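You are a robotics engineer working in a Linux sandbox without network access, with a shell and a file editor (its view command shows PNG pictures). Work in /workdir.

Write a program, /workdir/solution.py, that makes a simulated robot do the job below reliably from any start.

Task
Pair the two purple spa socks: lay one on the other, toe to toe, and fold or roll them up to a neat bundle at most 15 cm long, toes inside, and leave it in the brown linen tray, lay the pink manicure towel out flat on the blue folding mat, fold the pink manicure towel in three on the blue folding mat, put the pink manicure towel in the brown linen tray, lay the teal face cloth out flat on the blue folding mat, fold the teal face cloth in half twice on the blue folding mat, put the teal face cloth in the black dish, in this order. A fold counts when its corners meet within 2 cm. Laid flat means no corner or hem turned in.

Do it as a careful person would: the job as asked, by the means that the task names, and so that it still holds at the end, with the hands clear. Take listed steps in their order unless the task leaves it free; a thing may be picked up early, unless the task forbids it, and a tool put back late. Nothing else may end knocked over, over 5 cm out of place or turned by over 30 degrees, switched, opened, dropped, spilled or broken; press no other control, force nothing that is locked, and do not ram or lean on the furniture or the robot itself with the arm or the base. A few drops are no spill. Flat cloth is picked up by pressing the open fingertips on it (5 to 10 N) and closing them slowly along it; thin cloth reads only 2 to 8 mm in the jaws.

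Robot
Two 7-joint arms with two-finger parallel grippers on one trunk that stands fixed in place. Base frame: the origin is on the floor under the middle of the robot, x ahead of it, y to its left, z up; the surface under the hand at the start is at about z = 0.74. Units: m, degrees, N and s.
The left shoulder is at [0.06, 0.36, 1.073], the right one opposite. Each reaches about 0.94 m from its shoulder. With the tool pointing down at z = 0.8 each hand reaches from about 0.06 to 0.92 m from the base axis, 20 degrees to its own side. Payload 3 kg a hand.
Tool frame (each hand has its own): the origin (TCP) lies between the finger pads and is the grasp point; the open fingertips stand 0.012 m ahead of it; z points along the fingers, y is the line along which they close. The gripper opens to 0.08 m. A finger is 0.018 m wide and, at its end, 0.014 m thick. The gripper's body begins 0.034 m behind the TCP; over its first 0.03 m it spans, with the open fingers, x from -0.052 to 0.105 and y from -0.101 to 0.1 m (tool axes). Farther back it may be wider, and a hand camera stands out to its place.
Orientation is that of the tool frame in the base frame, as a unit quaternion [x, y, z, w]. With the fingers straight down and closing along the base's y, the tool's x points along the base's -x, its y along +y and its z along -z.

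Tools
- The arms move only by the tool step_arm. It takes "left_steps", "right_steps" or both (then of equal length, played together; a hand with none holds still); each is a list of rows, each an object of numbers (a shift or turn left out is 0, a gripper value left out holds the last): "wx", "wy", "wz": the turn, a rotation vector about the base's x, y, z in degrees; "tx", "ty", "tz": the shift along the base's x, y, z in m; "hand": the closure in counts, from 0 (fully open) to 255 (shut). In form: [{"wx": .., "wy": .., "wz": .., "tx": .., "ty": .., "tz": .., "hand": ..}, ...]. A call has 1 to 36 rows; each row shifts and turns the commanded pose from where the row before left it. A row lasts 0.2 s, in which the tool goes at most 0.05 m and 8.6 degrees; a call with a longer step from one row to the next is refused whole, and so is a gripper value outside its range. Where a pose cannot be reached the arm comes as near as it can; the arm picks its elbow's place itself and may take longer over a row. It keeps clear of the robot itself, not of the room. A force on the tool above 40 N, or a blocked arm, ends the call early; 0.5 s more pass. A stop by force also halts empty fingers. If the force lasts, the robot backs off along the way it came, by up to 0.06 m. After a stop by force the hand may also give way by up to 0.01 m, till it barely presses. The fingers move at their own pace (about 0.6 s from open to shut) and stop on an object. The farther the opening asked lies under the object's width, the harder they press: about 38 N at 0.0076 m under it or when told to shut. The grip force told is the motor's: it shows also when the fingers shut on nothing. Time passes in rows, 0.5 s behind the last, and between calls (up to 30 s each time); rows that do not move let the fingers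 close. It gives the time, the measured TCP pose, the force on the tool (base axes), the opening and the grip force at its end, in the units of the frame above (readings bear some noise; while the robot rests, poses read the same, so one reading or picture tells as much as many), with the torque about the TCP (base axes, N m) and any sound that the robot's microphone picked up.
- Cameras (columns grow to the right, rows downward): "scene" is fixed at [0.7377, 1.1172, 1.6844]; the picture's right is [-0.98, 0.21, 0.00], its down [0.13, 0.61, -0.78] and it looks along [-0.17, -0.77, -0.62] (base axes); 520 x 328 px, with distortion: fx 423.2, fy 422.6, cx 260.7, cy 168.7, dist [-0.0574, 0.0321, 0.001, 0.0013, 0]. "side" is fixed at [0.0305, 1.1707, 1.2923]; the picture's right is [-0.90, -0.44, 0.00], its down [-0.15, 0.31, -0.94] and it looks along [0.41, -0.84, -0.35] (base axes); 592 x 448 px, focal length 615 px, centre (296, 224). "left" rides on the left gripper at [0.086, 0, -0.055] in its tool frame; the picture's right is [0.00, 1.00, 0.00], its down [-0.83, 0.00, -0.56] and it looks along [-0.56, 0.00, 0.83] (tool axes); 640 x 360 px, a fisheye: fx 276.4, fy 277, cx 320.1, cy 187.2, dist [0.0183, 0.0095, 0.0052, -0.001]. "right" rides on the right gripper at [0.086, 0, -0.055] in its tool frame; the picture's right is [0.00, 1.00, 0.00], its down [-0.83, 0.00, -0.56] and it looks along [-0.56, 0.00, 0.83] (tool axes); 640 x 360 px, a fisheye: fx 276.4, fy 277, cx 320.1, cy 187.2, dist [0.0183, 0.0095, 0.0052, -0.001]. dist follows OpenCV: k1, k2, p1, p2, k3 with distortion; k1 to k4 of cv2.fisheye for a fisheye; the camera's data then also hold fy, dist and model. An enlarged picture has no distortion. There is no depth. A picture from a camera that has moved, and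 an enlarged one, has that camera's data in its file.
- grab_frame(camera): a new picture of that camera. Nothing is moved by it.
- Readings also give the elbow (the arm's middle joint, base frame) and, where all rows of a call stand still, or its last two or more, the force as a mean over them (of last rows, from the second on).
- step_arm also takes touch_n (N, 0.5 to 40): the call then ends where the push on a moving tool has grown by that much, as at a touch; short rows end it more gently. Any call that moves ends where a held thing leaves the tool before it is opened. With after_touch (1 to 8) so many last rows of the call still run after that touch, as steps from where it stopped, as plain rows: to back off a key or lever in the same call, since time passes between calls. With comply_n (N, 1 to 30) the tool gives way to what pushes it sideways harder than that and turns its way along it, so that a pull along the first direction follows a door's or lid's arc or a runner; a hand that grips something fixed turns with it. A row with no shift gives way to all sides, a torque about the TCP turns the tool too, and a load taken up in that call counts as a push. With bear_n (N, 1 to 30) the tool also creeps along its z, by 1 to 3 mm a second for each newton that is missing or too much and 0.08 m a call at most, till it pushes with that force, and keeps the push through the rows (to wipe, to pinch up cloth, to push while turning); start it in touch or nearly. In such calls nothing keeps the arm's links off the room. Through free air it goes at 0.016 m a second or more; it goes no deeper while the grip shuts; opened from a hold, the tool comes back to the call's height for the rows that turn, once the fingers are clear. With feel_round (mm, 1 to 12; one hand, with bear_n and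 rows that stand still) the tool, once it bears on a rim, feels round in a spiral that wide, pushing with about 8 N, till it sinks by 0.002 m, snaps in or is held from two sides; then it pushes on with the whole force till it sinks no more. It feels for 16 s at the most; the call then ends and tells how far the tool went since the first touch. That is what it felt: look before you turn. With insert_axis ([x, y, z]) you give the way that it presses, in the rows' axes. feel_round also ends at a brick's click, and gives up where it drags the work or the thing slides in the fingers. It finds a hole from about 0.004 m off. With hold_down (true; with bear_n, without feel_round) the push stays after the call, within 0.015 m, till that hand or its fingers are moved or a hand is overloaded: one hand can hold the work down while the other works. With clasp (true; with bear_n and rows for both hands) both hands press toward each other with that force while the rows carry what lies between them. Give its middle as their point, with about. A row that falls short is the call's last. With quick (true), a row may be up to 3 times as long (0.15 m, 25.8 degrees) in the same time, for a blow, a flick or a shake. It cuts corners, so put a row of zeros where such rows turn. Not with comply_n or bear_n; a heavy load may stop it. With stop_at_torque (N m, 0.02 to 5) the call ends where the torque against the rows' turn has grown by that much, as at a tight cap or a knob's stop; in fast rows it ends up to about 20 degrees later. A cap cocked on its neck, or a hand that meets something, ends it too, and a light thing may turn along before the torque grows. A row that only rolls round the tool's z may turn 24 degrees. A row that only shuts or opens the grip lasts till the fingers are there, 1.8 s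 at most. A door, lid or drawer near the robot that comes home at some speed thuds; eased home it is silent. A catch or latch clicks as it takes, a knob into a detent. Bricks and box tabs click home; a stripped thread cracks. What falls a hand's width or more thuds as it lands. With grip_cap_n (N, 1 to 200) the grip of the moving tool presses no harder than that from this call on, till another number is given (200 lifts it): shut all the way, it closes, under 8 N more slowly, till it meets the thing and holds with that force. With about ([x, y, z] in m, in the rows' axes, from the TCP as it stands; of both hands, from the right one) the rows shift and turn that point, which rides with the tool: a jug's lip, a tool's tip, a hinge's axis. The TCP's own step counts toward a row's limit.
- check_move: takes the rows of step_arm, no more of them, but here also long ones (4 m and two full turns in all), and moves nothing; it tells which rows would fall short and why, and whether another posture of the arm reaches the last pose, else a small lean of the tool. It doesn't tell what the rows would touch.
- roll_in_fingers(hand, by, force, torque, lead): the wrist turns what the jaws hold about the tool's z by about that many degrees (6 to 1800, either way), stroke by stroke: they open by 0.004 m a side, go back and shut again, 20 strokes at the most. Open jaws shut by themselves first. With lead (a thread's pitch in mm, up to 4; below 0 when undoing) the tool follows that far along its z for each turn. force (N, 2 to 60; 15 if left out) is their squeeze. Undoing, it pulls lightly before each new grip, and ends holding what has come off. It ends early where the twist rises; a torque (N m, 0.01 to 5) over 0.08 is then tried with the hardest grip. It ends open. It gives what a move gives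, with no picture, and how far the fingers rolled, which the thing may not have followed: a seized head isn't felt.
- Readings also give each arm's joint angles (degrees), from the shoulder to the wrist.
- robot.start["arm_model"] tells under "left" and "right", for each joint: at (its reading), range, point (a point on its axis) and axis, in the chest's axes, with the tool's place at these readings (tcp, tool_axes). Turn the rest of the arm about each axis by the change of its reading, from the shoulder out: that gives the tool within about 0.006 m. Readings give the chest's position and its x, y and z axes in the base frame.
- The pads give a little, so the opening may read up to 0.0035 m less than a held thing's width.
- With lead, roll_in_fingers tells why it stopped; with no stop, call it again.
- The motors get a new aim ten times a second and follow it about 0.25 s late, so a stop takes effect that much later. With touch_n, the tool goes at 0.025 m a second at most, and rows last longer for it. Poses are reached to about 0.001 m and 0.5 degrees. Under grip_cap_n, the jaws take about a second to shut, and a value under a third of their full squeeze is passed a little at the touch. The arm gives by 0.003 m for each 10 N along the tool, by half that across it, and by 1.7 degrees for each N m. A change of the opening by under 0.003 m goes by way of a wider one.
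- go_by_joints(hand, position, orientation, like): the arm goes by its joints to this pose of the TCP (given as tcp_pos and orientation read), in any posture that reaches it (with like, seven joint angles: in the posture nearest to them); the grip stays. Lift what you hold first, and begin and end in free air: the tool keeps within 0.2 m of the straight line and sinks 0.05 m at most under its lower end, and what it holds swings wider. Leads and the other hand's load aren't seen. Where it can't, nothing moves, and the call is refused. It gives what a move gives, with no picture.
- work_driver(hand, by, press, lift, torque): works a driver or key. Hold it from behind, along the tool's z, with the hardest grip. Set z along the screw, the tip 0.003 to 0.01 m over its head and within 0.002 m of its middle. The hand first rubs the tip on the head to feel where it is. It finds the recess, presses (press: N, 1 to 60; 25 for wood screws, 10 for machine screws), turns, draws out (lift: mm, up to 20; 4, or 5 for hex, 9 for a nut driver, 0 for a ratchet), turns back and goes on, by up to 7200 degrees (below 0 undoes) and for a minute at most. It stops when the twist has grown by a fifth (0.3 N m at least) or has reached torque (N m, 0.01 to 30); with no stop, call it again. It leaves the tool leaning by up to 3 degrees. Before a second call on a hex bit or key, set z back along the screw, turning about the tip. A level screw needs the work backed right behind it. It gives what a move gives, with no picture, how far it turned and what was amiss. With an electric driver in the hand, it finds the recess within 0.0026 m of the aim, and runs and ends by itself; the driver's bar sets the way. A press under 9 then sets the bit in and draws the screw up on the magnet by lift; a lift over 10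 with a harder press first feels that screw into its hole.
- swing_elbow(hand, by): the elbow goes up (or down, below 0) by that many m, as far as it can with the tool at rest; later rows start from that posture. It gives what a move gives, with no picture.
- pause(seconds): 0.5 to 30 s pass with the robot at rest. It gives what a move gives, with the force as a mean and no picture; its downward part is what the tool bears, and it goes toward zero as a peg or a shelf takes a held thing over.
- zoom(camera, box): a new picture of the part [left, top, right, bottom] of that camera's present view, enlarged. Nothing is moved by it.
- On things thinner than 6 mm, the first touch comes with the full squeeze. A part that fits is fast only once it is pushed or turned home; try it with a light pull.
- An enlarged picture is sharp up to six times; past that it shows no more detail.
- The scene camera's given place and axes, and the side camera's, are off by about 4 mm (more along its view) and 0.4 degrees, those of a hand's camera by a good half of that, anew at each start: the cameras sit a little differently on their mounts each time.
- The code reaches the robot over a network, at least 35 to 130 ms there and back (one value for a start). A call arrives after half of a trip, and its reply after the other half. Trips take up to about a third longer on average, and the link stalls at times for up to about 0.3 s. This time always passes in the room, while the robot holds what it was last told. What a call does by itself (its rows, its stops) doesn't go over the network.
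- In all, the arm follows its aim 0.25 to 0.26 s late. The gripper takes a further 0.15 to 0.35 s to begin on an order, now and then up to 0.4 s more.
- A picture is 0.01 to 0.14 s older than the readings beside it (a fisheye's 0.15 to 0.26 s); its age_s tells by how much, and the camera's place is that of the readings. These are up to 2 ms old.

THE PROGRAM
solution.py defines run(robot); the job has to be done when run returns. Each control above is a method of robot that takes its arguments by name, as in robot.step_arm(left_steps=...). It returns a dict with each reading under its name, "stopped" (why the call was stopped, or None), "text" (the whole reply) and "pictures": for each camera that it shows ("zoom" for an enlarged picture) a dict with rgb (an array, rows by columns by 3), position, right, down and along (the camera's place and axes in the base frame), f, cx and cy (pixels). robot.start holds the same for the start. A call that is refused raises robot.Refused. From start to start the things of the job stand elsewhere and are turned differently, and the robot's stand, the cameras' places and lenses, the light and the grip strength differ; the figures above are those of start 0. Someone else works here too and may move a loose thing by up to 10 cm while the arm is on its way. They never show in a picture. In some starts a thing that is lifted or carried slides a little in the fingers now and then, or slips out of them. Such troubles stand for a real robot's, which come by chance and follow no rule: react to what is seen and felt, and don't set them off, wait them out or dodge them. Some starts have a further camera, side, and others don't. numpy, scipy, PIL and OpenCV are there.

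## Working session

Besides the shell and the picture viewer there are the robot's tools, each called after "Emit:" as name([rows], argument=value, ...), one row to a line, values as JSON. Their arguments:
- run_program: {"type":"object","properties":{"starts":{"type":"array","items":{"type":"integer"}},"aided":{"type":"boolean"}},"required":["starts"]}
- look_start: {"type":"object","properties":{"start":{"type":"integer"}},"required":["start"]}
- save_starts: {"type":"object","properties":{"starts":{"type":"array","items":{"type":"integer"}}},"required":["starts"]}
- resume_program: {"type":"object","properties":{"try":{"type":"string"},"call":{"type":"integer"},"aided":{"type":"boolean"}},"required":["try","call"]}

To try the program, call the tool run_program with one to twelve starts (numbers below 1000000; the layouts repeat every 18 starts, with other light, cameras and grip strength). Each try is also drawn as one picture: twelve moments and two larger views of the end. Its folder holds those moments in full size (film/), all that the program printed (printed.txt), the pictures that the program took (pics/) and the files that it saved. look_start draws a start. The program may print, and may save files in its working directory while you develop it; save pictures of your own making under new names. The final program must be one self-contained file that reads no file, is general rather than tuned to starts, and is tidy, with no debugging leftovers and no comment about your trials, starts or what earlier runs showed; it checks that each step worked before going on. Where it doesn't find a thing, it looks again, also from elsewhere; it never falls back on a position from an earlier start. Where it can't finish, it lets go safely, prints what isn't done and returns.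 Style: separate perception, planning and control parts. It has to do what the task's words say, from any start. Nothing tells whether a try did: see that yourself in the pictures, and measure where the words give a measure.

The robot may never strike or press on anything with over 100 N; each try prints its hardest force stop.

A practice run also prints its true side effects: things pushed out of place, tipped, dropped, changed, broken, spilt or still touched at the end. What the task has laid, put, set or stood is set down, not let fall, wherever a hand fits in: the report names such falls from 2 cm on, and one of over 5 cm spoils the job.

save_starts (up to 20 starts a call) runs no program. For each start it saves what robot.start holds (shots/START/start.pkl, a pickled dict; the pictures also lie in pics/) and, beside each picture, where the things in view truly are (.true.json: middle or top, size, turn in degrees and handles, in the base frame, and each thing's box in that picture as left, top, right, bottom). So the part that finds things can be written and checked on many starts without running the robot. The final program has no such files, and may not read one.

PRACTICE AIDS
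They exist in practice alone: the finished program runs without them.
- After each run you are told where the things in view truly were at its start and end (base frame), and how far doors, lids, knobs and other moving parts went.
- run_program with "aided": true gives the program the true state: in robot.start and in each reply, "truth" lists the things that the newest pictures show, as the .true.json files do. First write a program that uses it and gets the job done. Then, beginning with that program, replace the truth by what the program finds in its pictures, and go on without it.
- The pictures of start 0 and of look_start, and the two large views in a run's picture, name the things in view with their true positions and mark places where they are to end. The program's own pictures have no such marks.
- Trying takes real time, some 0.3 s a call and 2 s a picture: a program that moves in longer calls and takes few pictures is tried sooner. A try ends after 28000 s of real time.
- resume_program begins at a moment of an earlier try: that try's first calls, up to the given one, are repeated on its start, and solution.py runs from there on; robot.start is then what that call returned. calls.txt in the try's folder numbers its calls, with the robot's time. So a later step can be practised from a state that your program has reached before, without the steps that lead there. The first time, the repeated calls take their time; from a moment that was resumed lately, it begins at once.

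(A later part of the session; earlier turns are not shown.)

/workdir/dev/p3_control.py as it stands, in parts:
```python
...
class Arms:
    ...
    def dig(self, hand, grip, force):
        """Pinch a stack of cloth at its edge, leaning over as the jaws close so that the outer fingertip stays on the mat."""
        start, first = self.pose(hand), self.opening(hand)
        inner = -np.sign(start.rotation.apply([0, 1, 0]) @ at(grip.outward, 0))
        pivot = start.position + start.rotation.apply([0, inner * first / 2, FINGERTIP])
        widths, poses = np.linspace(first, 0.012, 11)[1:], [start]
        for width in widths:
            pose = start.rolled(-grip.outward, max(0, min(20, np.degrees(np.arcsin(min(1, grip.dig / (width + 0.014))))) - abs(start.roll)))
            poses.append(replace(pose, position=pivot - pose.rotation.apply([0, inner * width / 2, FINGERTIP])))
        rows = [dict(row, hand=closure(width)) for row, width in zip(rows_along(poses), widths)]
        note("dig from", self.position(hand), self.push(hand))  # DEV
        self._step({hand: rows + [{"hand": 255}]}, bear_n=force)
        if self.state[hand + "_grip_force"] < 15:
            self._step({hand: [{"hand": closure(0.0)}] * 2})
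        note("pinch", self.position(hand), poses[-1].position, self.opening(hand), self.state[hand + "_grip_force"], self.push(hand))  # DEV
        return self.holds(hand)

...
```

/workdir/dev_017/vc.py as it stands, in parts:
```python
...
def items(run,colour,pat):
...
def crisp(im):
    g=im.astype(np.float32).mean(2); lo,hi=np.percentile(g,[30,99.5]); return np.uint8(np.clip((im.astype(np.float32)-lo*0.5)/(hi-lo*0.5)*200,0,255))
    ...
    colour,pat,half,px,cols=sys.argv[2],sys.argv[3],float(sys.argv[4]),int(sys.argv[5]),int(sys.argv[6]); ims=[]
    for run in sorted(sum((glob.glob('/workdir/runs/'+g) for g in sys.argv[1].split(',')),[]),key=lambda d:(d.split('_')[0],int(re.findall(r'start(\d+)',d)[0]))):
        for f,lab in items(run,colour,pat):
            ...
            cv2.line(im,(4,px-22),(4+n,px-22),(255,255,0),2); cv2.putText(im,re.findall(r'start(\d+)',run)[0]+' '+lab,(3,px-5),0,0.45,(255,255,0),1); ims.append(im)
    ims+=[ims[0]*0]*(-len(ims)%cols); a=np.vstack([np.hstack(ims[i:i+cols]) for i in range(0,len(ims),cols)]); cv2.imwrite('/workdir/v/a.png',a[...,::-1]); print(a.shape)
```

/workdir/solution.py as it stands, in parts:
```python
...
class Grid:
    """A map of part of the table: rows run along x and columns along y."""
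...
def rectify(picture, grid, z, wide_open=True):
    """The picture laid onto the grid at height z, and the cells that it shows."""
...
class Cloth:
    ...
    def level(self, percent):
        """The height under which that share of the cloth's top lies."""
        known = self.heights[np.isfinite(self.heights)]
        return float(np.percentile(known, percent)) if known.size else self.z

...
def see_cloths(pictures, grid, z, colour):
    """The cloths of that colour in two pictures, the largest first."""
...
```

Emit:
run_program(starts=[54,55,56,58,59,61,63,64,67,68,69,70], aided=true)

```text
start 54: the program ran to its end; ended at 1228 s after 777 calls; force stops 1, the hardest at 40 N; side effects: none; picture: runs/018_start54/film.png
truly, at the start (base frame, m): brown linen tray top [0.469, -0.494, 0.744], turned 6.0 degrees; purple spa sock middle [0.521, 0.444, 0.743]; purple spa sock middle [0.52, 0.319, 0.743]; pink manicure towel middle [0.761, 0.143, 0.763]; blue folding mat top [0.48, -0.03, 0.743], turned -90.0 degrees; teal face cloth middle [0.805, -0.108, 0.759]; black dish top [0.798, -0.37, 0.744], turned 60.0 degrees; brown linen tray middle [0.469, -0.494, 0.755], turned 6.0 degrees; black dish middle [0.798, -0.37, 0.752], turned 60.0 degrees
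truly, at the end (base frame, m): brown linen tray top [0.469, -0.494, 0.744], turned 6.0 degrees; purple spa sock middle [0.521, 0.444, 0.743]; purple spa sock middle [0.52, 0.319, 0.743]; pink manicure towel middle [0.761, 0.144, 0.761]; blue folding mat top [0.48, -0.03, 0.743], turned -90.0 degrees; teal face cloth middle [0.797, -0.376, 0.759]; black dish top [0.798, -0.371, 0.744], turned 60.0 degrees; brown linen tray middle [0.469, -0.494, 0.755], turned 6.0 degrees

start 55: the program ran to its end; ended at 1164 s after 691 calls; force stops 0; side effects: none; picture: runs/018_start55/film.png
truly, at the start (base frame, m): brown linen tray top [0.425, -0.445, 0.744], turned -90.0 degrees; purple spa sock middle [0.471, 0.444, 0.743]; purple spa sock middle [0.469, 0.319, 0.743]; pink manicure towel middle [0.711, 0.144, 0.763]; blue folding mat top [0.43, -0.03, 0.743], turned -90.0 degrees; teal face cloth middle [0.704, -0.082, 0.758]; black dish top [0.79, -0.332, 0.744], turned 136.0 degrees; brown linen tray middle [0.425, -0.445, 0.755], turned -90.0 degrees; black dish middle [0.79, -0.332, 0.752], turned 136.0 degrees
truly, at the end (base frame, m): brown linen tray top [0.425, -0.445, 0.744], turned -90.0 degrees; purple spa sock middle [0.471, 0.444, 0.743]; purple spa sock middle [0.469, 0.319, 0.743]; pink manicure towel middle [0.711, 0.144, 0.761]; blue folding mat top [0.43, -0.03, 0.743], turned -90.0 degrees; teal face cloth middle [0.769, -0.303, 0.763]; black dish top [0.79, -0.332, 0.744], turned 137.0 degrees; brown linen tray middle [0.425, -0.445, 0.755], turned -90.0 degrees

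start 56: the program ran to its end; ended at 1252 s after 751 calls; force stops 0; side effects: none; picture: runs/018_start56/film.png
truly, at the start (base frame, m): brown linen tray top [0.457, -0.391, 0.744], turned -179.0 degrees; purple spa sock middle [0.521, 0.494, 0.743]; purple spa sock middle [0.52, 0.369, 0.743]; pink manicure towel middle [0.818, 0.235, 0.762]; blue folding mat top [0.48, 0.02, 0.743], turned -90.0 degrees; teal face cloth middle [0.793, -0.073, 0.757]; black dish top [0.815, -0.354, 0.744], turned -90.0 degrees; black dish middle [0.815, -0.354, 0.752], turned -90.0 degrees; brown linen tray middle [0.457, -0.391, 0.755], turned -179.0 degrees
truly, at the end (base frame, m): brown linen tray top [0.457, -0.391, 0.744], turned -179.0 degrees; purple spa sock middle [0.521, 0.494, 0.743]; purple spa sock middle [0.52, 0.369, 0.743]; pink manicure towel middle [0.818, 0.235, 0.762]; blue folding mat top [0.48, 0.02, 0.743], turned -90.0 degrees; teal face cloth middle [0.805, -0.363, 0.76]; black dish top [0.815, -0.355, 0.744], turned -90.0 degrees; brown linen tray middle [0.457, -0.391, 0.755], turned -179.0 degrees

start 58: the program ran to its end; ended at 1204 s after 739 calls; force stops 0; side effects: none; picture: runs/018_start58/film.png
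truly, at the start (base frame, m): brown linen tray top [0.425, -0.445, 0.744], turned -90.0 degrees; purple spa sock middle [0.471, 0.444, 0.743]; purple spa sock middle [0.47, 0.319, 0.743]; pink manicure towel middle [0.711, 0.143, 0.763]; blue folding mat top [0.43, -0.03, 0.743], turned -90.0 degrees; teal face cloth middle [0.725, -0.109, 0.759]; black dish top [0.751, -0.37, 0.744], turned -158.0 degrees; brown linen tray middle [0.425, -0.445, 0.755], turned -90.0 degrees; black dish middle [0.751, -0.37, 0.752], turned -158.0 degrees
truly, at the end (base frame, m): brown linen tray top [0.425, -0.445, 0.744], turned -90.0 degrees; purple spa sock middle [0.471, 0.444, 0.743]; purple spa sock middle [0.47, 0.319, 0.743]; pink manicure towel middle [0.711, 0.142, 0.761]; blue folding mat top [0.43, -0.03, 0.743], turned -90.0 degrees; teal face cloth middle [0.726, -0.367, 0.764]; black dish top [0.751, -0.37, 0.744], turned -158.0 degrees; brown linen tray middle [0.425, -0.445, 0.755], turned -90.0 degrees

start 59: the program ran to its end; ended at 1336 s after 785 calls; force stops 0; side effects: none; picture: runs/018_start59/film.png
truly, at the start (base frame, m): brown linen tray top [0.425, -0.445, 0.744], turned -90.0 degrees; purple spa sock middle [0.471, 0.444, 0.743]; purple spa sock middle [0.47, 0.319, 0.743]; pink manicure towel middle [0.711, 0.143, 0.763]; blue folding mat top [0.43, -0.03, 0.743], turned -90.0 degrees; teal face cloth middle [0.73, -0.115, 0.758]; black dish top [0.754, -0.412, 0.744], turned -109.0 degrees; black dish middle [0.754, -0.412, 0.752], turned -109.0 degrees; brown linen tray middle [0.425, -0.445, 0.755], turned -90.0 degrees
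truly, at the end (base frame, m): brown linen tray top [0.425, -0.445, 0.744], turned -90.0 degrees; purple spa sock middle [0.471, 0.444, 0.743]; purple spa sock middle [0.47, 0.319, 0.743]; pink manicure towel middle [0.712, 0.141, 0.761]; blue folding mat top [0.43, -0.03, 0.743], turned -90.0 degrees; teal face cloth middle [0.732, -0.379, 0.762]; black dish top [0.754, -0.412, 0.744], turned -109.0 degrees; brown linen tray middle [0.425, -0.445, 0.755], turned -90.0 degrees

start 61: the program ran to its end; ended at 1265 s after 742 calls; force stops 0; side effects: none; picture: runs/018_start61/film.png
truly, at the start (base frame, m): brown linen tray top [0.432, -0.414, 0.744], turned 180.0 degrees; purple spa sock middle [0.521, 0.494, 0.743]; purple spa sock middle [0.52, 0.369, 0.743]; pink manicure towel middle [0.762, 0.193, 0.763]; blue folding mat top [0.48, 0.02, 0.743], turned -90.0 degrees; teal face cloth middle [0.754, -0.056, 0.757]; black dish top [0.804, -0.343, 0.744], turned 165.0 degrees; brown linen tray middle [0.432, -0.414, 0.755], turned 180.0 degrees
truly, at the end (base frame, m): brown linen tray top [0.432, -0.414, 0.744], turned 180.0 degrees; purple spa sock middle [0.521, 0.494, 0.743]; purple spa sock middle [0.52, 0.369, 0.743]; pink manicure towel middle [0.761, 0.193, 0.763]; blue folding mat top [0.48, 0.02, 0.743], turned -90.0 degrees; teal face cloth middle [0.794, -0.34, 0.763]; black dish top [0.804, -0.344, 0.744], turned 165.0 degrees; brown linen tray middle [0.432, -0.414, 0.755], turned 180.0 degrees

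start 63: the program ran to its end; ended at 1132 s after 702 calls; force stops 0; side effects: none; picture: runs/018_start63/film.png
truly, at the start (base frame, m): brown linen tray top [0.425, -0.445, 0.744], turned -90.0 degrees; purple spa sock middle [0.471, 0.444, 0.743]; purple spa sock middle [0.47, 0.319, 0.743]; pink manicure towel middle [0.773, 0.175, 0.762]; blue folding mat top [0.43, -0.03, 0.743], turned -90.0 degrees; teal face cloth middle [0.775, -0.064, 0.757]; black dish top [0.725, -0.402, 0.744], turned 14.0 degrees; black dish middle [0.725, -0.402, 0.752], turned 14.0 degrees; brown linen tray middle [0.425, -0.445, 0.755], turned -90.0 degrees
truly, at the end (base frame, m): brown linen tray top [0.425, -0.445, 0.744], turned -90.0 degrees; purple spa sock middle [0.471, 0.444, 0.743]; purple spa sock middle [0.47, 0.319, 0.743]; pink manicure towel middle [0.773, 0.175, 0.762]; blue folding mat top [0.43, -0.03, 0.743], turned -90.0 degrees; teal face cloth middle [0.746, -0.392, 0.76]; black dish top [0.725, -0.402, 0.744], turned 14.0 degrees; brown linen tray middle [0.425, -0.445, 0.755], turned -90.0 degrees

start 64: the program ran to its end; ended at 1417 s after 825 calls; force stops 0; side effects: none; picture: runs/018_start64/film.png
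truly, at the start (base frame, m): brown linen tray top [0.397, -0.439, 0.744], turned 4.0 degrees; purple spa sock middle [0.471, 0.494, 0.743]; purple spa sock middle [0.469, 0.369, 0.743]; pink manicure towel middle [0.764, 0.185, 0.762]; blue folding mat top [0.43, 0.02, 0.743], turned -90.0 degrees; teal face cloth middle [0.718, -0.035, 0.757]; black dish top [0.719, -0.265, 0.744], turned 98.0 degrees; black dish middle [0.719, -0.265, 0.752], turned 98.0 degrees; brown linen tray middle [0.397, -0.439, 0.755], turned 4.0 degrees
truly, at the end (base frame, m): brown linen tray top [0.397, -0.439, 0.744], turned 4.0 degrees; purple spa sock middle [0.471, 0.494, 0.743]; purple spa sock middle [0.469, 0.369, 0.743]; pink manicure towel middle [0.764, 0.185, 0.762]; blue folding mat top [0.43, 0.02, 0.743], turned -90.0 degrees; teal face cloth middle [0.45, 0.004, 0.746]; black dish top [0.719, -0.265, 0.744], turned 98.0 degrees; black dish middle [0.719, -0.265, 0.752], turned 98.0 degrees; brown linen tray middle [0.397, -0.439, 0.755], turned 4.0 degrees

start 67: the program ran to its end; ended at 1192 s after 738 calls; force stops 0; side effects: none; picture: runs/018_start67/film.png
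truly, at the start (base frame, m): brown linen tray top [0.481, -0.552, 0.744], turned -92.0 degrees; purple spa sock middle [0.521, 0.394, 0.743]; purple spa sock middle [0.52, 0.269, 0.743]; pink manicure towel middle [0.761, 0.093, 0.763]; blue folding mat top [0.48, -0.08, 0.743], turned -90.0 degrees; teal face cloth middle [0.771, -0.164, 0.757]; black dish top [0.843, -0.431, 0.744], turned -9.0 degrees
truly, at the end (base frame, m): brown linen tray top [0.481, -0.552, 0.744], turned -92.0 degrees; purple spa sock middle [0.521, 0.394, 0.743]; purple spa sock middle [0.52, 0.269, 0.743]; pink manicure towel middle [0.761, 0.091, 0.76]; blue folding mat top [0.48, -0.08, 0.743], turned -90.0 degrees; teal face cloth middle [0.858, -0.433, 0.76]; black dish top [0.843, -0.432, 0.744], turned -9.0 degrees; brown linen tray middle [0.481, -0.552, 0.755], turned -92.0 degrees

start 68: the program ran to its end; ended at 1231 s after 727 calls; force stops 0; side effects: none; picture: runs/018_start68/film.png
truly, at the start (base frame, m): brown linen tray top [0.437, -0.453, 0.744], turned -4.0 degrees; purple spa sock middle [0.471, 0.444, 0.743]; purple spa sock middle [0.47, 0.319, 0.743]; pink manicure towel middle [0.711, 0.143, 0.763]; blue folding mat top [0.43, -0.03, 0.743], turned -90.0 degrees; teal face cloth middle [0.741, -0.096, 0.756]; black dish top [0.772, -0.437, 0.744], turned -63.0 degrees; brown linen tray middle [0.437, -0.453, 0.755], turned -4.0 degrees; black dish middle [0.772, -0.437, 0.752], turned -63.0 degrees
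truly, at the end (base frame, m): brown linen tray top [0.437, -0.453, 0.744], turned -4.0 degrees; purple spa sock middle [0.471, 0.444, 0.743]; purple spa sock middle [0.47, 0.319, 0.743]; pink manicure towel middle [0.711, 0.142, 0.761]; blue folding mat top [0.43, -0.03, 0.743], turned -90.0 degrees; teal face cloth middle [0.766, -0.518, 0.769]; black dish top [0.772, -0.437, 0.744], turned -63.0 degrees; brown linen tray middle [0.437, -0.453, 0.755], turned -4.0 degrees

start 69: the program ran to its end; ended at 1274 s after 797 calls; force stops 1, the hardest at 40 N; side effects: none; picture: runs/018_start69/film.png
truly, at the start (base frame, m): brown linen tray top [0.475, -0.495, 0.744], turned -90.0 degrees; purple spa sock middle [0.521, 0.394, 0.743]; purple spa sock middle [0.52, 0.269, 0.743]; pink manicure towel middle [0.761, 0.093, 0.763]; blue folding mat top [0.48, -0.08, 0.743], turned -90.0 degrees; teal face cloth middle [0.745, -0.145, 0.757]; black dish top [0.836, -0.426, 0.744], turned 90.0 degrees; brown linen tray middle [0.475, -0.495, 0.755], turned -90.0 degrees; black dish middle [0.836, -0.426, 0.752], turned 90.0 degrees
truly, at the end (base frame, m): brown linen tray top [0.475, -0.495, 0.744], turned -90.0 degrees; purple spa sock middle [0.521, 0.394, 0.743]; purple spa sock middle [0.52, 0.269, 0.743]; pink manicure towel middle [0.762, 0.093, 0.761]; blue folding mat top [0.48, -0.08, 0.743], turned -90.0 degrees; teal face cloth middle [0.838, -0.42, 0.763]; black dish top [0.836, -0.427, 0.744], turned 90.0 degrees; brown linen tray middle [0.475, -0.495, 0.755], turned -90.0 degrees

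start 70: the program ran to its end; ended at 1147 s after 695 calls; force stops 0; side effects: none; picture: runs/018_start70/film.png
truly, at the start (base frame, m): brown linen tray top [0.475, -0.495, 0.744], turned -90.0 degrees; purple spa sock middle [0.521, 0.394, 0.743]; purple spa sock middle [0.52, 0.269, 0.743]; pink manicure towel middle [0.761, 0.093, 0.763]; blue folding mat top [0.48, -0.08, 0.743], turned -90.0 degrees; teal face cloth middle [0.768, -0.136, 0.757]; black dish top [0.778, -0.363, 0.744], turned 98.0 degrees; black dish middle [0.778, -0.363, 0.752], turned 98.0 degrees; brown linen tray middle [0.475, -0.495, 0.755], turned -90.0 degrees
truly, at the end (base frame, m): brown linen tray top [0.475, -0.495, 0.744], turned -90.0 degrees; purple spa sock middle [0.521, 0.394, 0.743]; purple spa sock middle [0.52, 0.269, 0.743]; pink manicure towel middle [0.761, 0.094, 0.761]; blue folding mat top [0.48, -0.08, 0.743], turned -90.0 degrees; teal face cloth middle [0.791, -0.365, 0.762]; black dish top [0.779, -0.364, 0.744], turned 98.0 degrees; brown linen tray middle [0.475, -0.495, 0.755], turned -90.0 degrees
```

```bash
cd /workdir/dev; for m in A B C; do grep -B1 "VERDICT $m" ../runs/018_*/log.txt | grep -v '^--' | sed 's#../runs/018_start##; s#/log.txt[-:]\[[0-9|s]*\]##' | paste - - | sed 's/VERDICT//; s/STOWED//; s/\.0\b//g; s/top [0-9.]* //; s/\t[0-9]*//' | cut -c1-190; echo; done; grep -h Traceback ../runs/018_*/log.txt | wc -l
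```

```text
54  turn -33 [-11. -18. -28. -20.] stray 0.0156 None 0.7950  A0 False in True clear 0.0354 off [ 0.003  -0.0044] way -74 skew -3
54  turn -28 [-25. -22.  -1. -12.] stray 0.0138 None 0.7929  A1 False in True clear 0.0205 off [ 0.0025 -0.0022] way -74 skew -2
55  turn -41 [-17. -17.  16. -11.] stray 0.0112 None 0.7960  A0 False in True clear 0.0196 off [0.0025 0.0004] way -88 skew -3
56  turn 3 [  1. -35.  25.  -4.] stray 0.0138 [[-23, 22], [5, -3]] 0.7975  A0 False in True clear 0.0111 off [0.0116 0.0155] way -45 skew -15
58  turn -65 [-28. -20.  10.  -2.] stray 0.0139 None 0.7891  A1 False in True clear 0.0214 off [ 0.0043 -0.0062] way -113 skew -6
59  turn -21 [-10. -18.  18.  -1.] stray 0.0160 [[-19, 21], [-2, 3]] 0.7877  A1 False in True clear 0.0255 off [0.0066 0.0049] way -64 skew -7
61  turn -18 [ 10. -19.  -7. -13.] stray 0.0101 [[-19, 4], [3, 2]] 0.7946  A0 False in True clear 0.0058 off [0.0091 0.014 ] way -60 skew -10
63  turn 13 [ -8. -20.   0. -10.] stray 0.0070 [[-20, 0], [-5, 5]] 0.7866  A1 False in True clear 0.0271 off [0.0086 0.0036] way -31 skew 3
63  turn 17 [ -1. -25.  -3. -20.] stray 0.0068 [[-23, 3], [-0, 14]] 0.7906  A0 False in True clear 0.0144 off [0.0137 0.0218] way -31 skew 0
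67  turn -4 [  6. -13.  -1. -15.] stray 0.0087 [[-34, -14], [-2, -13]] 0.7915  A0 False in True clear 0.0138 off [0.0107 0.01  ] way -53 skew -6
68  turn -65 [-19. -22.   3. -21.] stray 0.0098 [[-12, 13], [3, 9]] 0.7909  A0 False in True clear 0.0225 off [-0.0036 -0.0021] way -107 skew -3
69  turn -2 [-15. -23.  -9. -12.] stray 0.0145 [[-26, 6], [-8, 14]] 0.7958  A1 False in True clear 0.0268 off [0.0082 0.0022] way -45 skew -10
69  turn 0 [-14. -21.  11. -16.] stray 0.0117 [[-19, 13], [-1, 2]] 0.7918  A0 False in True clear 0.0199 off [0.0072 0.0102] way -45 skew -12
70  turn 11 [-24. -18.  -9. -17.] stray 0.0145 [[-18, 10], [-22, 18]] 0.7957  A1 False in True clear 0.0328 off [-0.0052 -0.0017] way -36 skew 2

54  turn -31 [-10.   1.  -7. -14.] stray 0.0157 [[-6, -0], [6, -2]] 0.7902  B0 True in True clear 0.0175 off [ 0.0118 -0.0099] way -75 skew 3
55  turn -46 [ -6. -10. -21.  -0.] stray 0.0086 [[-23, -0], [13, 13]] 0.7890  B0 False in True clear 0.0137 off [ 0.0077 -0.0213] way -88 skew 7
55  turn -42 [88. 24. 87. 29.] stray 1.0000 None 0.7928  B1 False in False clear -0.0427 off [-0.0297 -0.0127] way -88 skew -4
56  turn 0 [-51.  60. -10.  73.] stray 0.0138 None 0.7926  B0 False in True clear 0.0029 off [-0.0134 -0.0079] way -45 skew 33
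58  turn -68 [-42.  20. -10. 113.] stray 0.0260 None 0.7994  B1 False in False clear -0.0270 off [-0.0229 -0.0211] way -113 skew -29
58  turn -61 [  0.   6. -45.   9.] stray 0.0080 None 0.7999  B0 False in True clear -0.0041 off [ 0.012 -0.028] way -113 skew 38
59  turn -5 [ 24.  21. -21. 157.] stray 0.0228 [[-5, 5], [11, 21]] 0.7868  B1 False in False clear -0.0725 off [-0.043  -0.0143] way -64 skew 37
61  turn -17 [ -4. -13. -11.  -9.] stray 0.0082 [[-14, 13], [10, 15]] 0.7895  B0 False in True clear 0.0219 off [ 0.0129 -0.0055] way -60 skew -3
61  turn -10 [-30.  26.   5.  58.] stray 0.0178 None 0.7956  B1 False in True clear -0.0206 off [-0.017  -0.0116] way -60 skew 38
63  turn 19 [-35.  19.   3.  48.] stray 0.0160 None 0.7923  B1 False in False clear -0.0143 off [-0.0151  0.0231] way -30 skew 8
64  turn 4 [ 93. -29.  62. -55.] stray 0.0204 None 0.7919  B1 False in True clear -0.0334 off [-0.0187  0.0097] way -36 skew 41
67  turn -3 [-7. -4. -7. -4.] stray 0.0101 [[-19, 14], [4, 19]] 0.7918  B0 False in True clear 0.0166 off [ 0.0117 -0.005 ] way -53 skew 11
68  turn -55 [  5. -17. -13. -25.] stray 0.0085 [[-11, 0], [13, 11]] 0.7854  B0 False in True clear 0.0203 off [ 0.0062 -0.0039] way -107 skew 0
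69  turn 7 [-50.  12.  -3.  69.] stray 0.0119 None 0.7960  B1 False in True clear -0.0119 off [-0.0138  0.0075] way -45 skew 24
69  turn 1 [-48.  14. -12.  78.] stray 0.0122 None 0.7946  B0 False in True clear -0.0135 off [-0.0097  0.0063] way -45 skew 22
70  turn 11 [ -3. -19.  -7. -10.] stray 0.0090 [[-11, -2], [14, -0]] 0.7895  B1 False in True clear 0.0305 off [ 0.0022 -0.001 ] way -36 skew 6
70  turn 12 [  3.  -5.  -8. -24.] stray 0.0071 [[-3, 7], [14, 3]] 0.7905  B0 False in True clear 0.0226 off [0.0131 0.0043] way -36 skew 2

54  turn -31 [ 12. -15.  18.  -1.] stray 0.0130 [[-23, -22], [13, -42]] 0.7829  C0 False in True clear 0.0185 off [-0.0058  0.0006] way -29 skew 4
55  turn -38 [ 0. -3.  2. -4.] stray 0.0042 [[-7, 1], [-2, -0]] 0.7827  C0 True in True clear 0.0295 off [ 0.004  -0.0049] way -43 skew 5
56  turn -87 [ 7.  1.  6. -5.] stray 0.0153 [[-17, 3], [-7, -8]] 0.7789  C0 True in True clear 0.0177 off [ 0.0143 -0.0013] way -90 skew 1
58  turn -69 [ 4. -2.  1.  0.] stray 0.0110 [[-19, -1], [-5, -5]] 0.7778  C1 True in True clear 0.0238 off [ 0.0099 -0.004 ] way -68 skew 4
59  turn -112 [-0.  3.  4.  3.] stray 0.0051 [[-10, -1], [-0, -4]] 0.7756  C1 True in True clear 0.0189 off [0.0084 0.0019] way -109 skew -7
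61  turn -107 [-10.  -5.  37. -17.] stray 0.0128 [[-16, 2], [15, -39]] 0.7886  C0 False in True clear 0.0137 off [-0.0023  0.0045] way -105 skew -12
63  turn -77 [ 3. -7.  8. -1.] stray 0.0100 [[-19, -0], [-3, -13]] 0.7811  C1 False in True clear 0.0191 off [ 0.0087 -0.0006] way -75 skew 5
64  turn -81 [ 5. -5.  1.  5.] stray 0.0038 [[-15, 1], [-5, -1]] 0.7742  C1 True in True clear 0.0283 off [ 0.0054 -0.0019] way -81 skew 0
67  turn -97 [  1. -17.  14.  -1.] stray 0.0064 [[-13, 2], [8, -16]] 0.7778  C0 True in True clear 0.0187 off [ 0.0131 -0.0012] way -98 skew -6
68  turn -61 [-14.  22.  56. -35.] stray 0.0237 [[-5, 3], [25, -57]] 0.7892  C0 False in False clear -0.0493 off [ 0.0719 -0.015 ] way -63 skew 43
68  turn -69 [ -7.  43.  46. -38.] stray 0.0200 None 0.8050  C1 False in False clear -0.0555 off [ 0.0758 -0.0394] way -63 skew 40
69  turn -93 [ 0. -0.  4. -9.] stray 0.0056 [[-12, -2], [-0, -4]] 0.7863  C1 True in True clear 0.0245 off [ 0.0061 -0.0013] way -90 skew -6
70  turn -79 [  6. -10.  -0.   5.] stray 0.0042 [[-15, 0], [-3, -1]] 0.7793  C1 True in True clear 0.0288 off [ 0.0027 -0.0017] way -81 skew 7

1
```

```bash
cd /workdir/dev; cat > t31.py <<'E'
# before/after tow pictures by mode, world frame
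import sys,glob,pickle,re,numpy as np,cv2
sys.path.insert(0,'/workdir'); import solution as S
from solution import *
from vc import items,crisp
S.note=lambda *a:None
def load(f,colour):
    p,m,h,z=pickle.load(open(f,'rb')); c=S.see_cloths(p,S.Grid(m,np.array(h),0.001),z,colour)[0]; c.p=p; return c
px=int(sys.argv[3]); ims=[]
def pic(f,lab):
    c=load(f,'teal'); g=S.Grid(c.shape.centre,0.115,0.23/px); im=crisp(S.rectify(c.p[0],g,c.level(40))[0]).copy()
    n=int(0.02/g.cell); cv2.line(im,(4,px-22),(4+n,px-22),(255,255,0),2); cv2.putText(im,lab,(3,px-5),0,0.45,(255,255,0),1); ims.append(im)
for run in sorted(glob.glob('/workdir/runs/'+sys.argv[1])):
    modes=re.findall(r'VERDICT (\w+)',open(run+'/log.txt').read()); it=items(run,'teal','.'); s=run.split('start')[1]; n=0
    for k in range(1,len(it)):
        if it[k][1].endswith('stowed'):
            m=modes[n]; n+=1
            if re.match(sys.argv[2],m):
                if len(sys.argv)>5: pic(it[k-1][0],s+' '+it[k-1][1])
                pic(it[k][0],s+' '+it[k][1]+' '+m)
                if len(sys.argv)>6: pic(it[k+1][0],it[k+1][1]) if k+1<len(it) and 'pat' in it[k+1][1] else ims.append(ims[0]*0)
C=int(sys.argv[4]); ims+=[ims[0]*0]*(-len(ims)%C); cv2.imwrite('/workdir/v/a.png',np.vstack([np.hstack(ims[i:i+C]) for i in range(0,len(ims),C)])[...,::-1])
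E
python3 t31.py '018_*' A 215 9 b p
```

```text
(no output)
```

View /workdir/v/a.png

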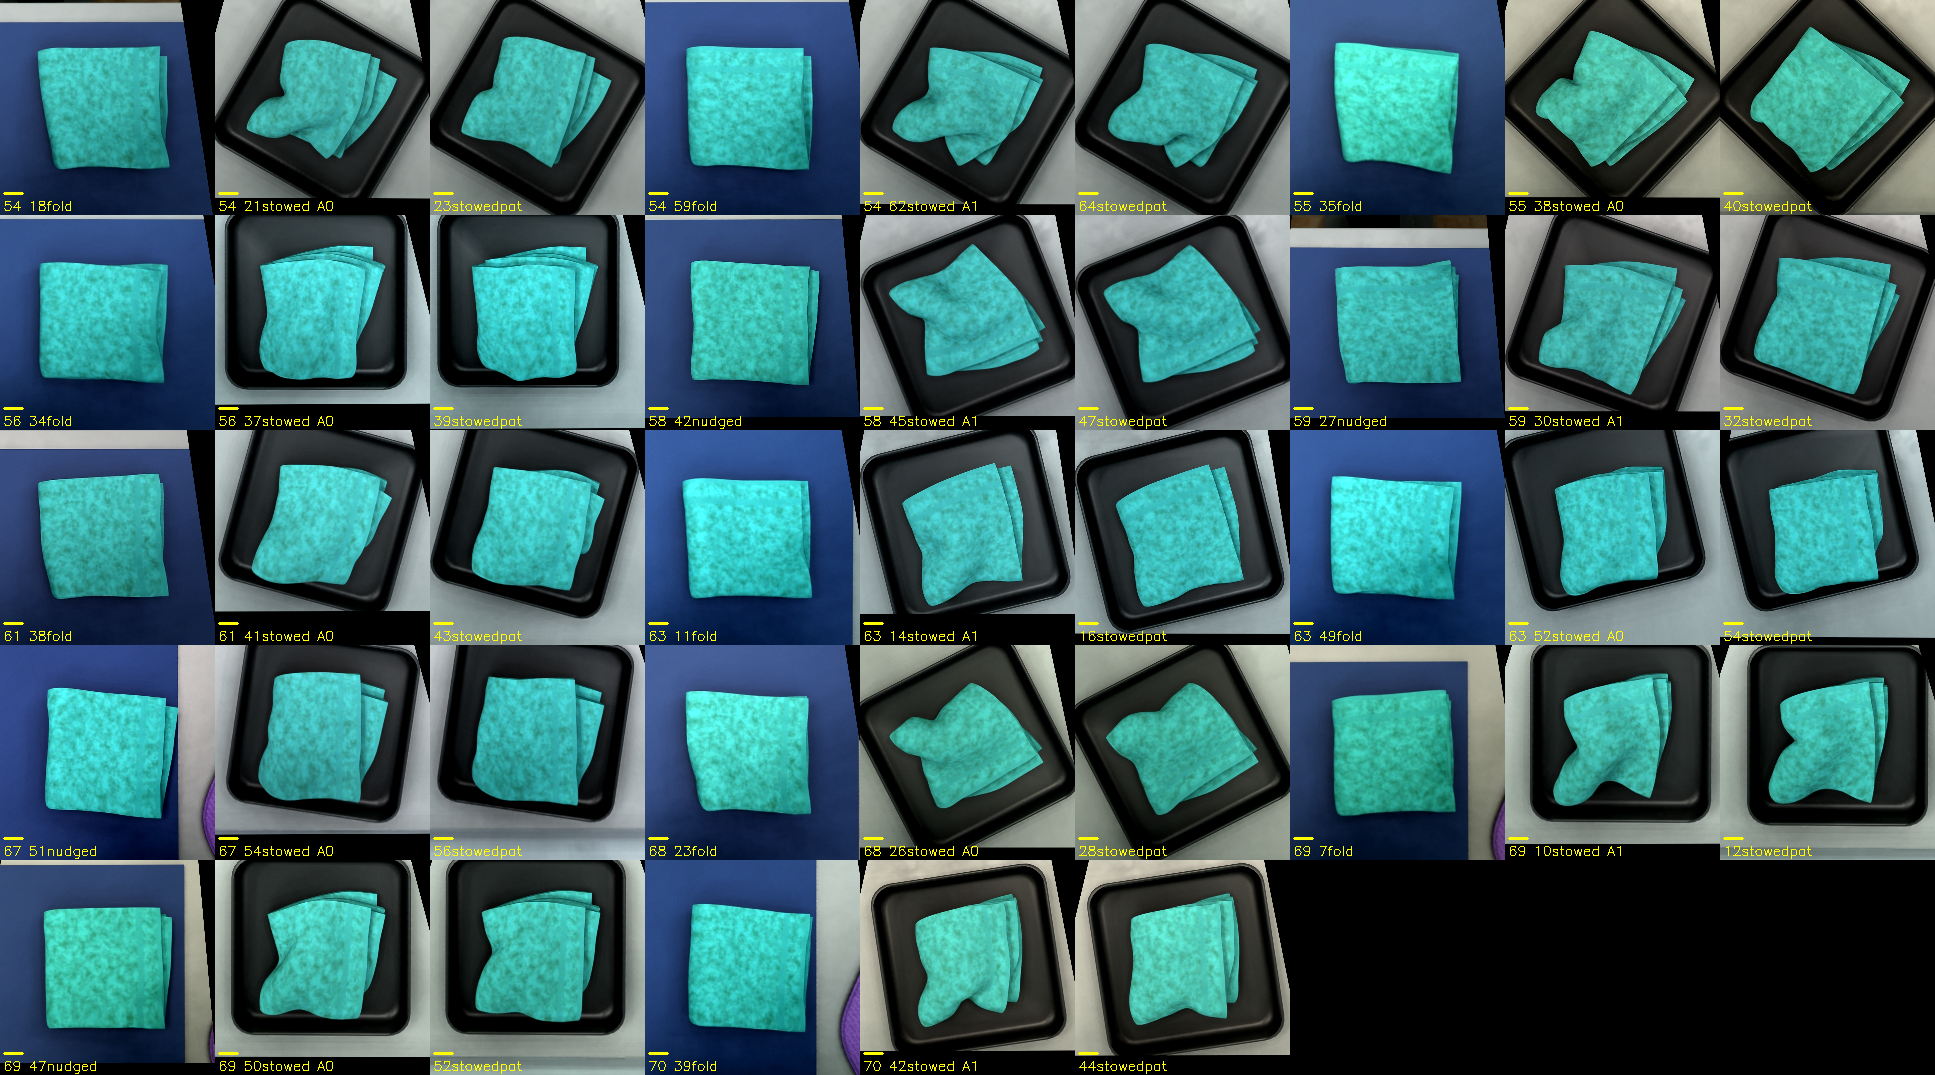

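```bash
cd /workdir/dev; python3 t31.py '018_*' C 300 6 b; for s in 54 55 56 58 59 61 63 64 67 68 69 70; do grep -h -A9 "dig from" ../runs/018_start$s/log.txt | grep "dig\|pinch \|displ\|release\|stopped\|lag" | sed 's/^\[[0-9|s]*\]//' | tr '\n' ' ' | sed "s/^/$s/; s/ dig from/\n$s dig/g" | cut -c1-260; echo; done | grep dig; grep -h -A12 Traceback ../runs/018_*/log.txt | tail -3
```

```text
54 dig [ 0.6023 -0.0522  0.7643] 8.1  pinch [ 0.5819 -0.051   0.7668] [ 0.5808 -0.0528  0.7631] 0.0121 42.4 9.6  displacement black [-0.009  0.003] misfit 4.4 of 9.9, found 53.8  release [ 0.8168 -0.3806  0.7819] 0.4 0.0113 
55 dig [ 0.5323 -0.0952  0.7616] 8.7  pinch [ 0.5127 -0.093   0.7679] [ 0.5107 -0.0931  0.7607] 0.0133 36.1 12.8  displacement black [-0.003  0.   ] misfit 18.1 of 20.0, found 167.1  release [ 0.8005 -0.3479  0.7837] -0.3 0.0119 
56 dig [ 0.6043 -0.0753  0.7635] 5.9  pinch [ 0.5855 -0.0733  0.769 ] [ 0.5827 -0.0743  0.7633] 0.012 39.3 14.2  displacement black [ 0.003 -0.003] misfit 5.2 of 6.4, found 205.6  release [ 0.8148 -0.3788  0.7826] 0.8 0.0114 
58 dig [ 0.5233 -0.0578  0.7618] 8.6  pinch [ 0.5037 -0.057   0.7672] [ 0.5017 -0.0584  0.761 ] 0.0137 36.7 12.6  displacement black [-0.003  0.   ] misfit 6.9 of 8.5, found 204.6  release [ 0.755  -0.3948  0.7841] 0.7 0.0115 
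59 dig [ 0.526  -0.0655  0.762 ] 8.0  pinch [ 0.5066 -0.0658  0.7668] [ 0.5045 -0.0667  0.7612] 0.0137 31.5 10.8  displacement black [0.003 0.003] misfit 5.2 of 7.7, found 194.0  release [ 0.7435 -0.4374  0.7836] -0.4 0.0115 
61 dig [ 0.6039 -0.067   0.7657] 6.2  pinch [ 0.5842 -0.0684  0.7655] [ 0.5826 -0.0677  0.7652] 0.0146 28.6 6.9  displacement black [0.    0.003] misfit 3.5 of 5.0, found 185.4  release [ 0.796  -0.3658  0.7832] 0.4 0.0105 
63 dig [ 0.5337 -0.0629  0.7625] 8.5  pinch [ 0.5153 -0.0633  0.7678] [ 0.5122 -0.0634  0.7615] 0.0116 34.2 13.2  displacement black [0. 0.] misfit 6.7 of 6.7, found 188.9  release [ 0.7313 -0.4221  0.7852] 1.1 0.0104 
64 dig [ 0.5513 -0.0664  0.7619] 8.0  pinch [ 0.5313 -0.0665  0.7667] [ 0.5299 -0.0662  0.7611] 0.0116 20.8 11.8  displacement black [-0.006  0.003] misfit 4.4 of 8.8, found 187.7  release [ 0.7207 -0.2891  0.784 ] -0.4 0.0114 
67 dig [ 0.5724 -0.0749  0.7637] 5.8  pinch [ 0.5525 -0.0729  0.7679] [ 0.5507 -0.0744  0.7635] 0.0119 41.7 11.9  displacement black [0. 0.] misfit 4.4 of 4.4, found 181.9  release [ 0.8332 -0.4524  0.7834] 0.2 0.0109 
68 dig [ 0.5431 -0.074   0.7626] 7.7  pinch [ 0.5235 -0.0739  0.7674] [ 0.5217 -0.0731  0.7618] 0.0101 41.7 13.0  displacement black [-0.003  0.003] misfit 7.0 of 9.8, found 158.0  release [ 0.7795 -0.4567  0.7874] -0.3 0.0097 
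68 dig [ 0.5468 -0.0551  0.7628] 8.6  pinch [ 0.5282 -0.058   0.7693] [ 0.5253 -0.0573  0.7618] 0.0118 43.4 12.7  displacement black [0.    0.003] misfit 6.8 of 8.8, found 153.2  release [ 0.7817 -0.4581  0.7848] 0.0 0.0107 
69 dig [ 0.5813 -0.0673  0.7629] 7.4  pinch [ 0.5624 -0.0694  0.7676] [ 0.5599 -0.0687  0.7621] 0.0128 28.4 9.5  displacement black [0. 0.] misfit 4.7 of 4.7, found 204.6  release [ 0.8338 -0.4451  0.7852] 0.6 0.0117 
70 dig [ 0.6007 -0.0662  0.7622] 7.8  pinch [ 0.5809 -0.0641  0.7675] [ 0.5789 -0.0654  0.7615] 0.0138 29.0 10.8  displacement black [0. 0.] misfit 5.5 of 5.5, found 215.3  release [ 0.7792 -0.3835  0.7824] 0.4 0.0125 
  File "solution.py", line 1870, in lay_flat
    cloth = self.watch()
  File "solution.py", line 2079, in _watch
```

View /workdir/v/a.png

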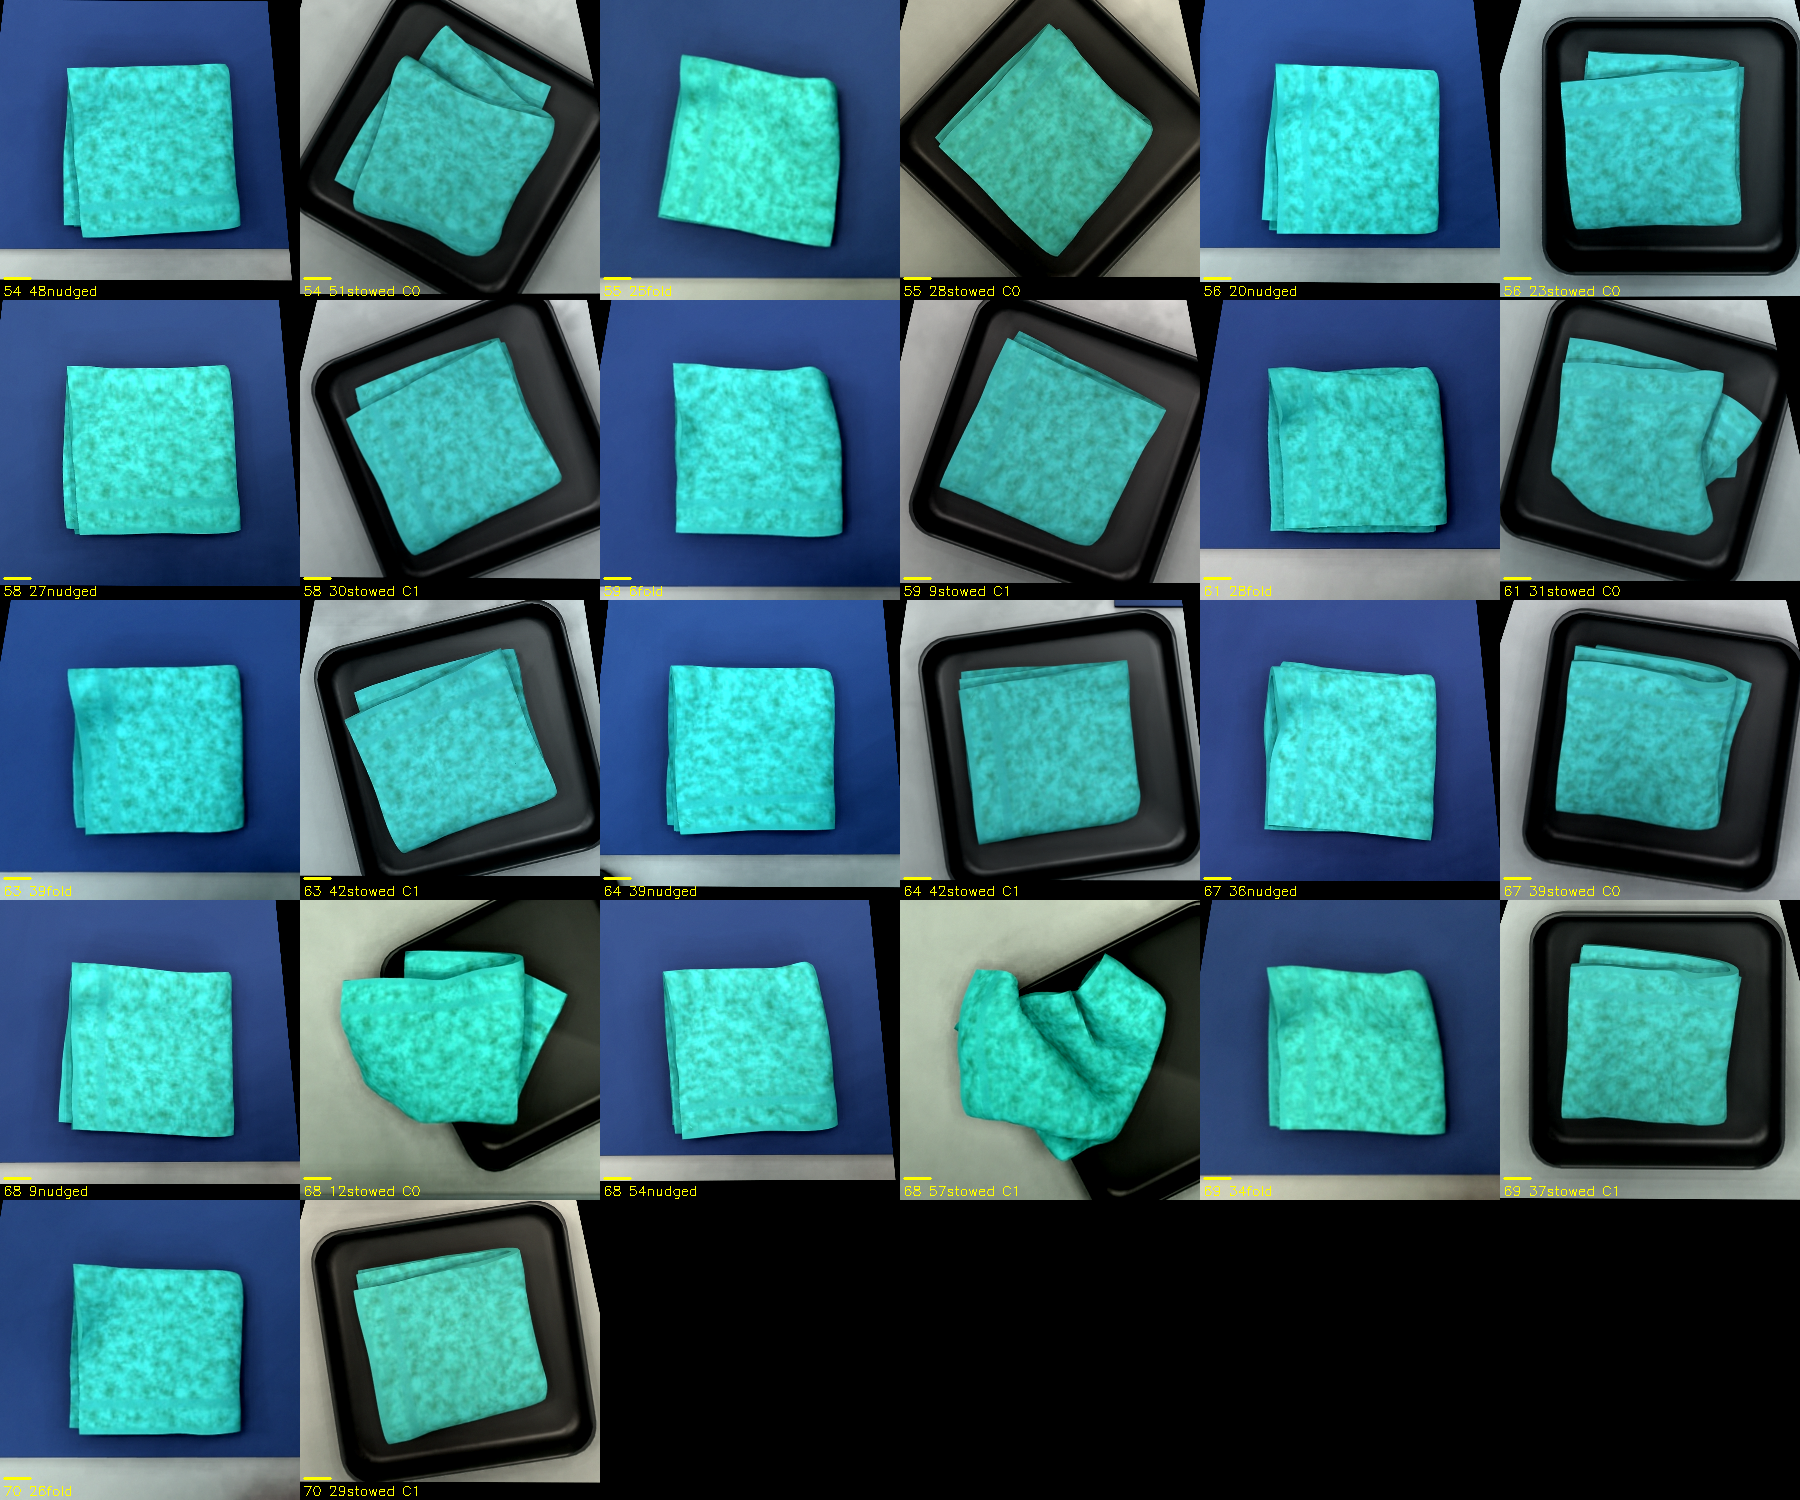

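```bash
cd /workdir/runs/018_start68; grep -n -A14 "dig from" log.txt | cut -c1-170 | grep -v "weave\|TRUE\|dump"; t=$(grep -m1 release log.txt | sed 's/^\[\([0-9]*\).*/\1/'); awk -v t=$t '$1>t-9 && $1<t+9' trace.txt | sed 's/ l \[.*\] r / r /' | cut -c1-150; ls | head -30; grep -n "" calls.txt | sed -n 1,3p | cut -c1-200
```

```text
61:[200|503s] dig from [ 0.5431 -0.074   0.7626] 7.7
62-[203|521s] pinch [ 0.5235 -0.0739  0.7674] [ 0.5217 -0.0731  0.7618] 0.0101 41.7 13.0
63-[203|526s] pic 10 pinched
64-[210|563s] pic 11 carried
65-[210|567s] displacement black [-0.003  0.003] misfit 7.0 of 9.8, found 158.0
66-[212|579s] release [ 0.7795 -0.4567  0.7874] -0.3 0.0097
67-[220|610s] cut off
68-[225|619s] pic 12 teal_stowed
71-[225|621s] pic 13 stowed_s
74-[225|621s] STOWED turn -61 [-14.  22.  56. -35.] stray 0.0237 [[-5.0, 3.0], [25.0, -57.0]] top 0.7810 0.7892
75-[225|621s] VERDICT C0 False in False clear -0.0493 off [ 0.0719 -0.015 ] way -63 skew 43
--
332:[1204|3523s] dig from [ 0.5468 -0.0551  0.7628] 8.6
333-[1206|3538s] pinch [ 0.5282 -0.058   0.7693] [ 0.5253 -0.0573  0.7618] 0.0118 43.4 12.7
334-[1206|3540s] pic 55 pinched
335-[1213|3578s] pic 56 carried
336-[1213|3581s] displacement black [0.    0.003] misfit 6.8 of 8.8, found 153.2
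337-[1215|3593s] release [ 0.7817 -0.4581  0.7848] 0.0 0.0107
338-[1223|3618s] cut off
339-[1228|3628s] pic 57 teal_stowed
342-[1228|3630s] pic 58 stowed_s
203.4 r [0.52, -0.07, 0.76, 87.69, 0.01, 19.8] lean 0.07 [4, 40, 26, 113, -10, 48, -54]
209.6 r [0.72, -0.33, 0.81, 14.7, 0.04, 0.34] lean 0.01 [-1, 40, 4, 101, -3, 39, -10]
212.5 r [0.78, -0.46, 0.79, 26.24, -0.16, -0.2] lean 0.01 [-11, 53, 4, 80, -5, 47, -31]
214.1 r [0.79, -0.47, 0.79, 26.35, -0.25, -0.06] lean 0.01 [-12, 55, 4, 77, -5, 48, -32]
215.2 r [0.79, -0.47, 0.79, 26.35, -0.25, -0.06] lean 0.01 [-12, 55, 4, 77, -5, 49, -32]
216.2 r [0.79, -0.47, 0.84, 26.35, -0.25, -0.06] lean 0.01 [-12, 50, 4, 78, -4, 52, -33]
218.3 r [0.77, -0.54, 0.96, 0.12, -5.96, 0.01] lean 0.00 [-13, 44, -1, 68, -1, 74, -14]
220.4 r [0.77, -0.44, 0.96, 0.12, -5.96, 0.01] lean 0.00 [-6, 40, 0, 75, -1, 70, -6]
calls.txt
d001_wide.pkl
d002_teal.pkl
d003_teal.pkl
d004_teal.pkl
d005_teal.pkl
d006_teal.pkl
d007_teal.pkl
d008_teal.pkl
d009_teal.pkl
d010_teal.pkl
d011_wide.pkl
d012_wide.pkl
d013_wide.pkl
d014_nearblack.pkl
d015_teal.pkl
d016_teal.pkl
d017_teal.pkl
d018_teal.pkl
d019_teal.pkl
d020_teal.pkl
d021_teal.pkl
d022_teal.pkl
d023_teal.pkl
d024_teal.pkl
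d025_teal.pkl
d026_teal.pkl
d027_wide.pkl
d028_nearblack.pkl
d029_teal.pkl
1:1 2.6 s step_arm
2:2 2.8 s grab_frame
3:3 6.4 s step_arm
```

```bash
cd /workdir/runs/018_start68; python3 - <<'E'
import cv2,pickle,numpy as np,glob
ims=[cv2.imread(glob.glob('m%03d_*'%n)[0]) for n in (10,11,13,55,56,58)]
for f in ('d014_nearblack.pkl',): ims.append(pickle.load(open(f,'rb'))[0]['rgb'][...,::-1])
for f in ('d015_teal.pkl',):
    p=pickle.load(open(f,'rb'))[0]; ims+= [p[1]['rgb'][...,::-1],p[0]['rgb'][...,::-1]]
def fit(i):
    s=min(560/i.shape[1],400/i.shape[0]); i=cv2.resize(i,None,fx=s,fy=s); o=np.zeros((400,560,3),np.uint8); o[:i.shape[0],:i.shape[1]]=i; return o
ims=[fit(i) for i in ims]; cv2.imwrite('/workdir/v/a.png',np.vstack([np.hstack(ims[i:i+3]) for i in (0,3,6)]))
E
ls pics | wc -l
```

```text
342
```

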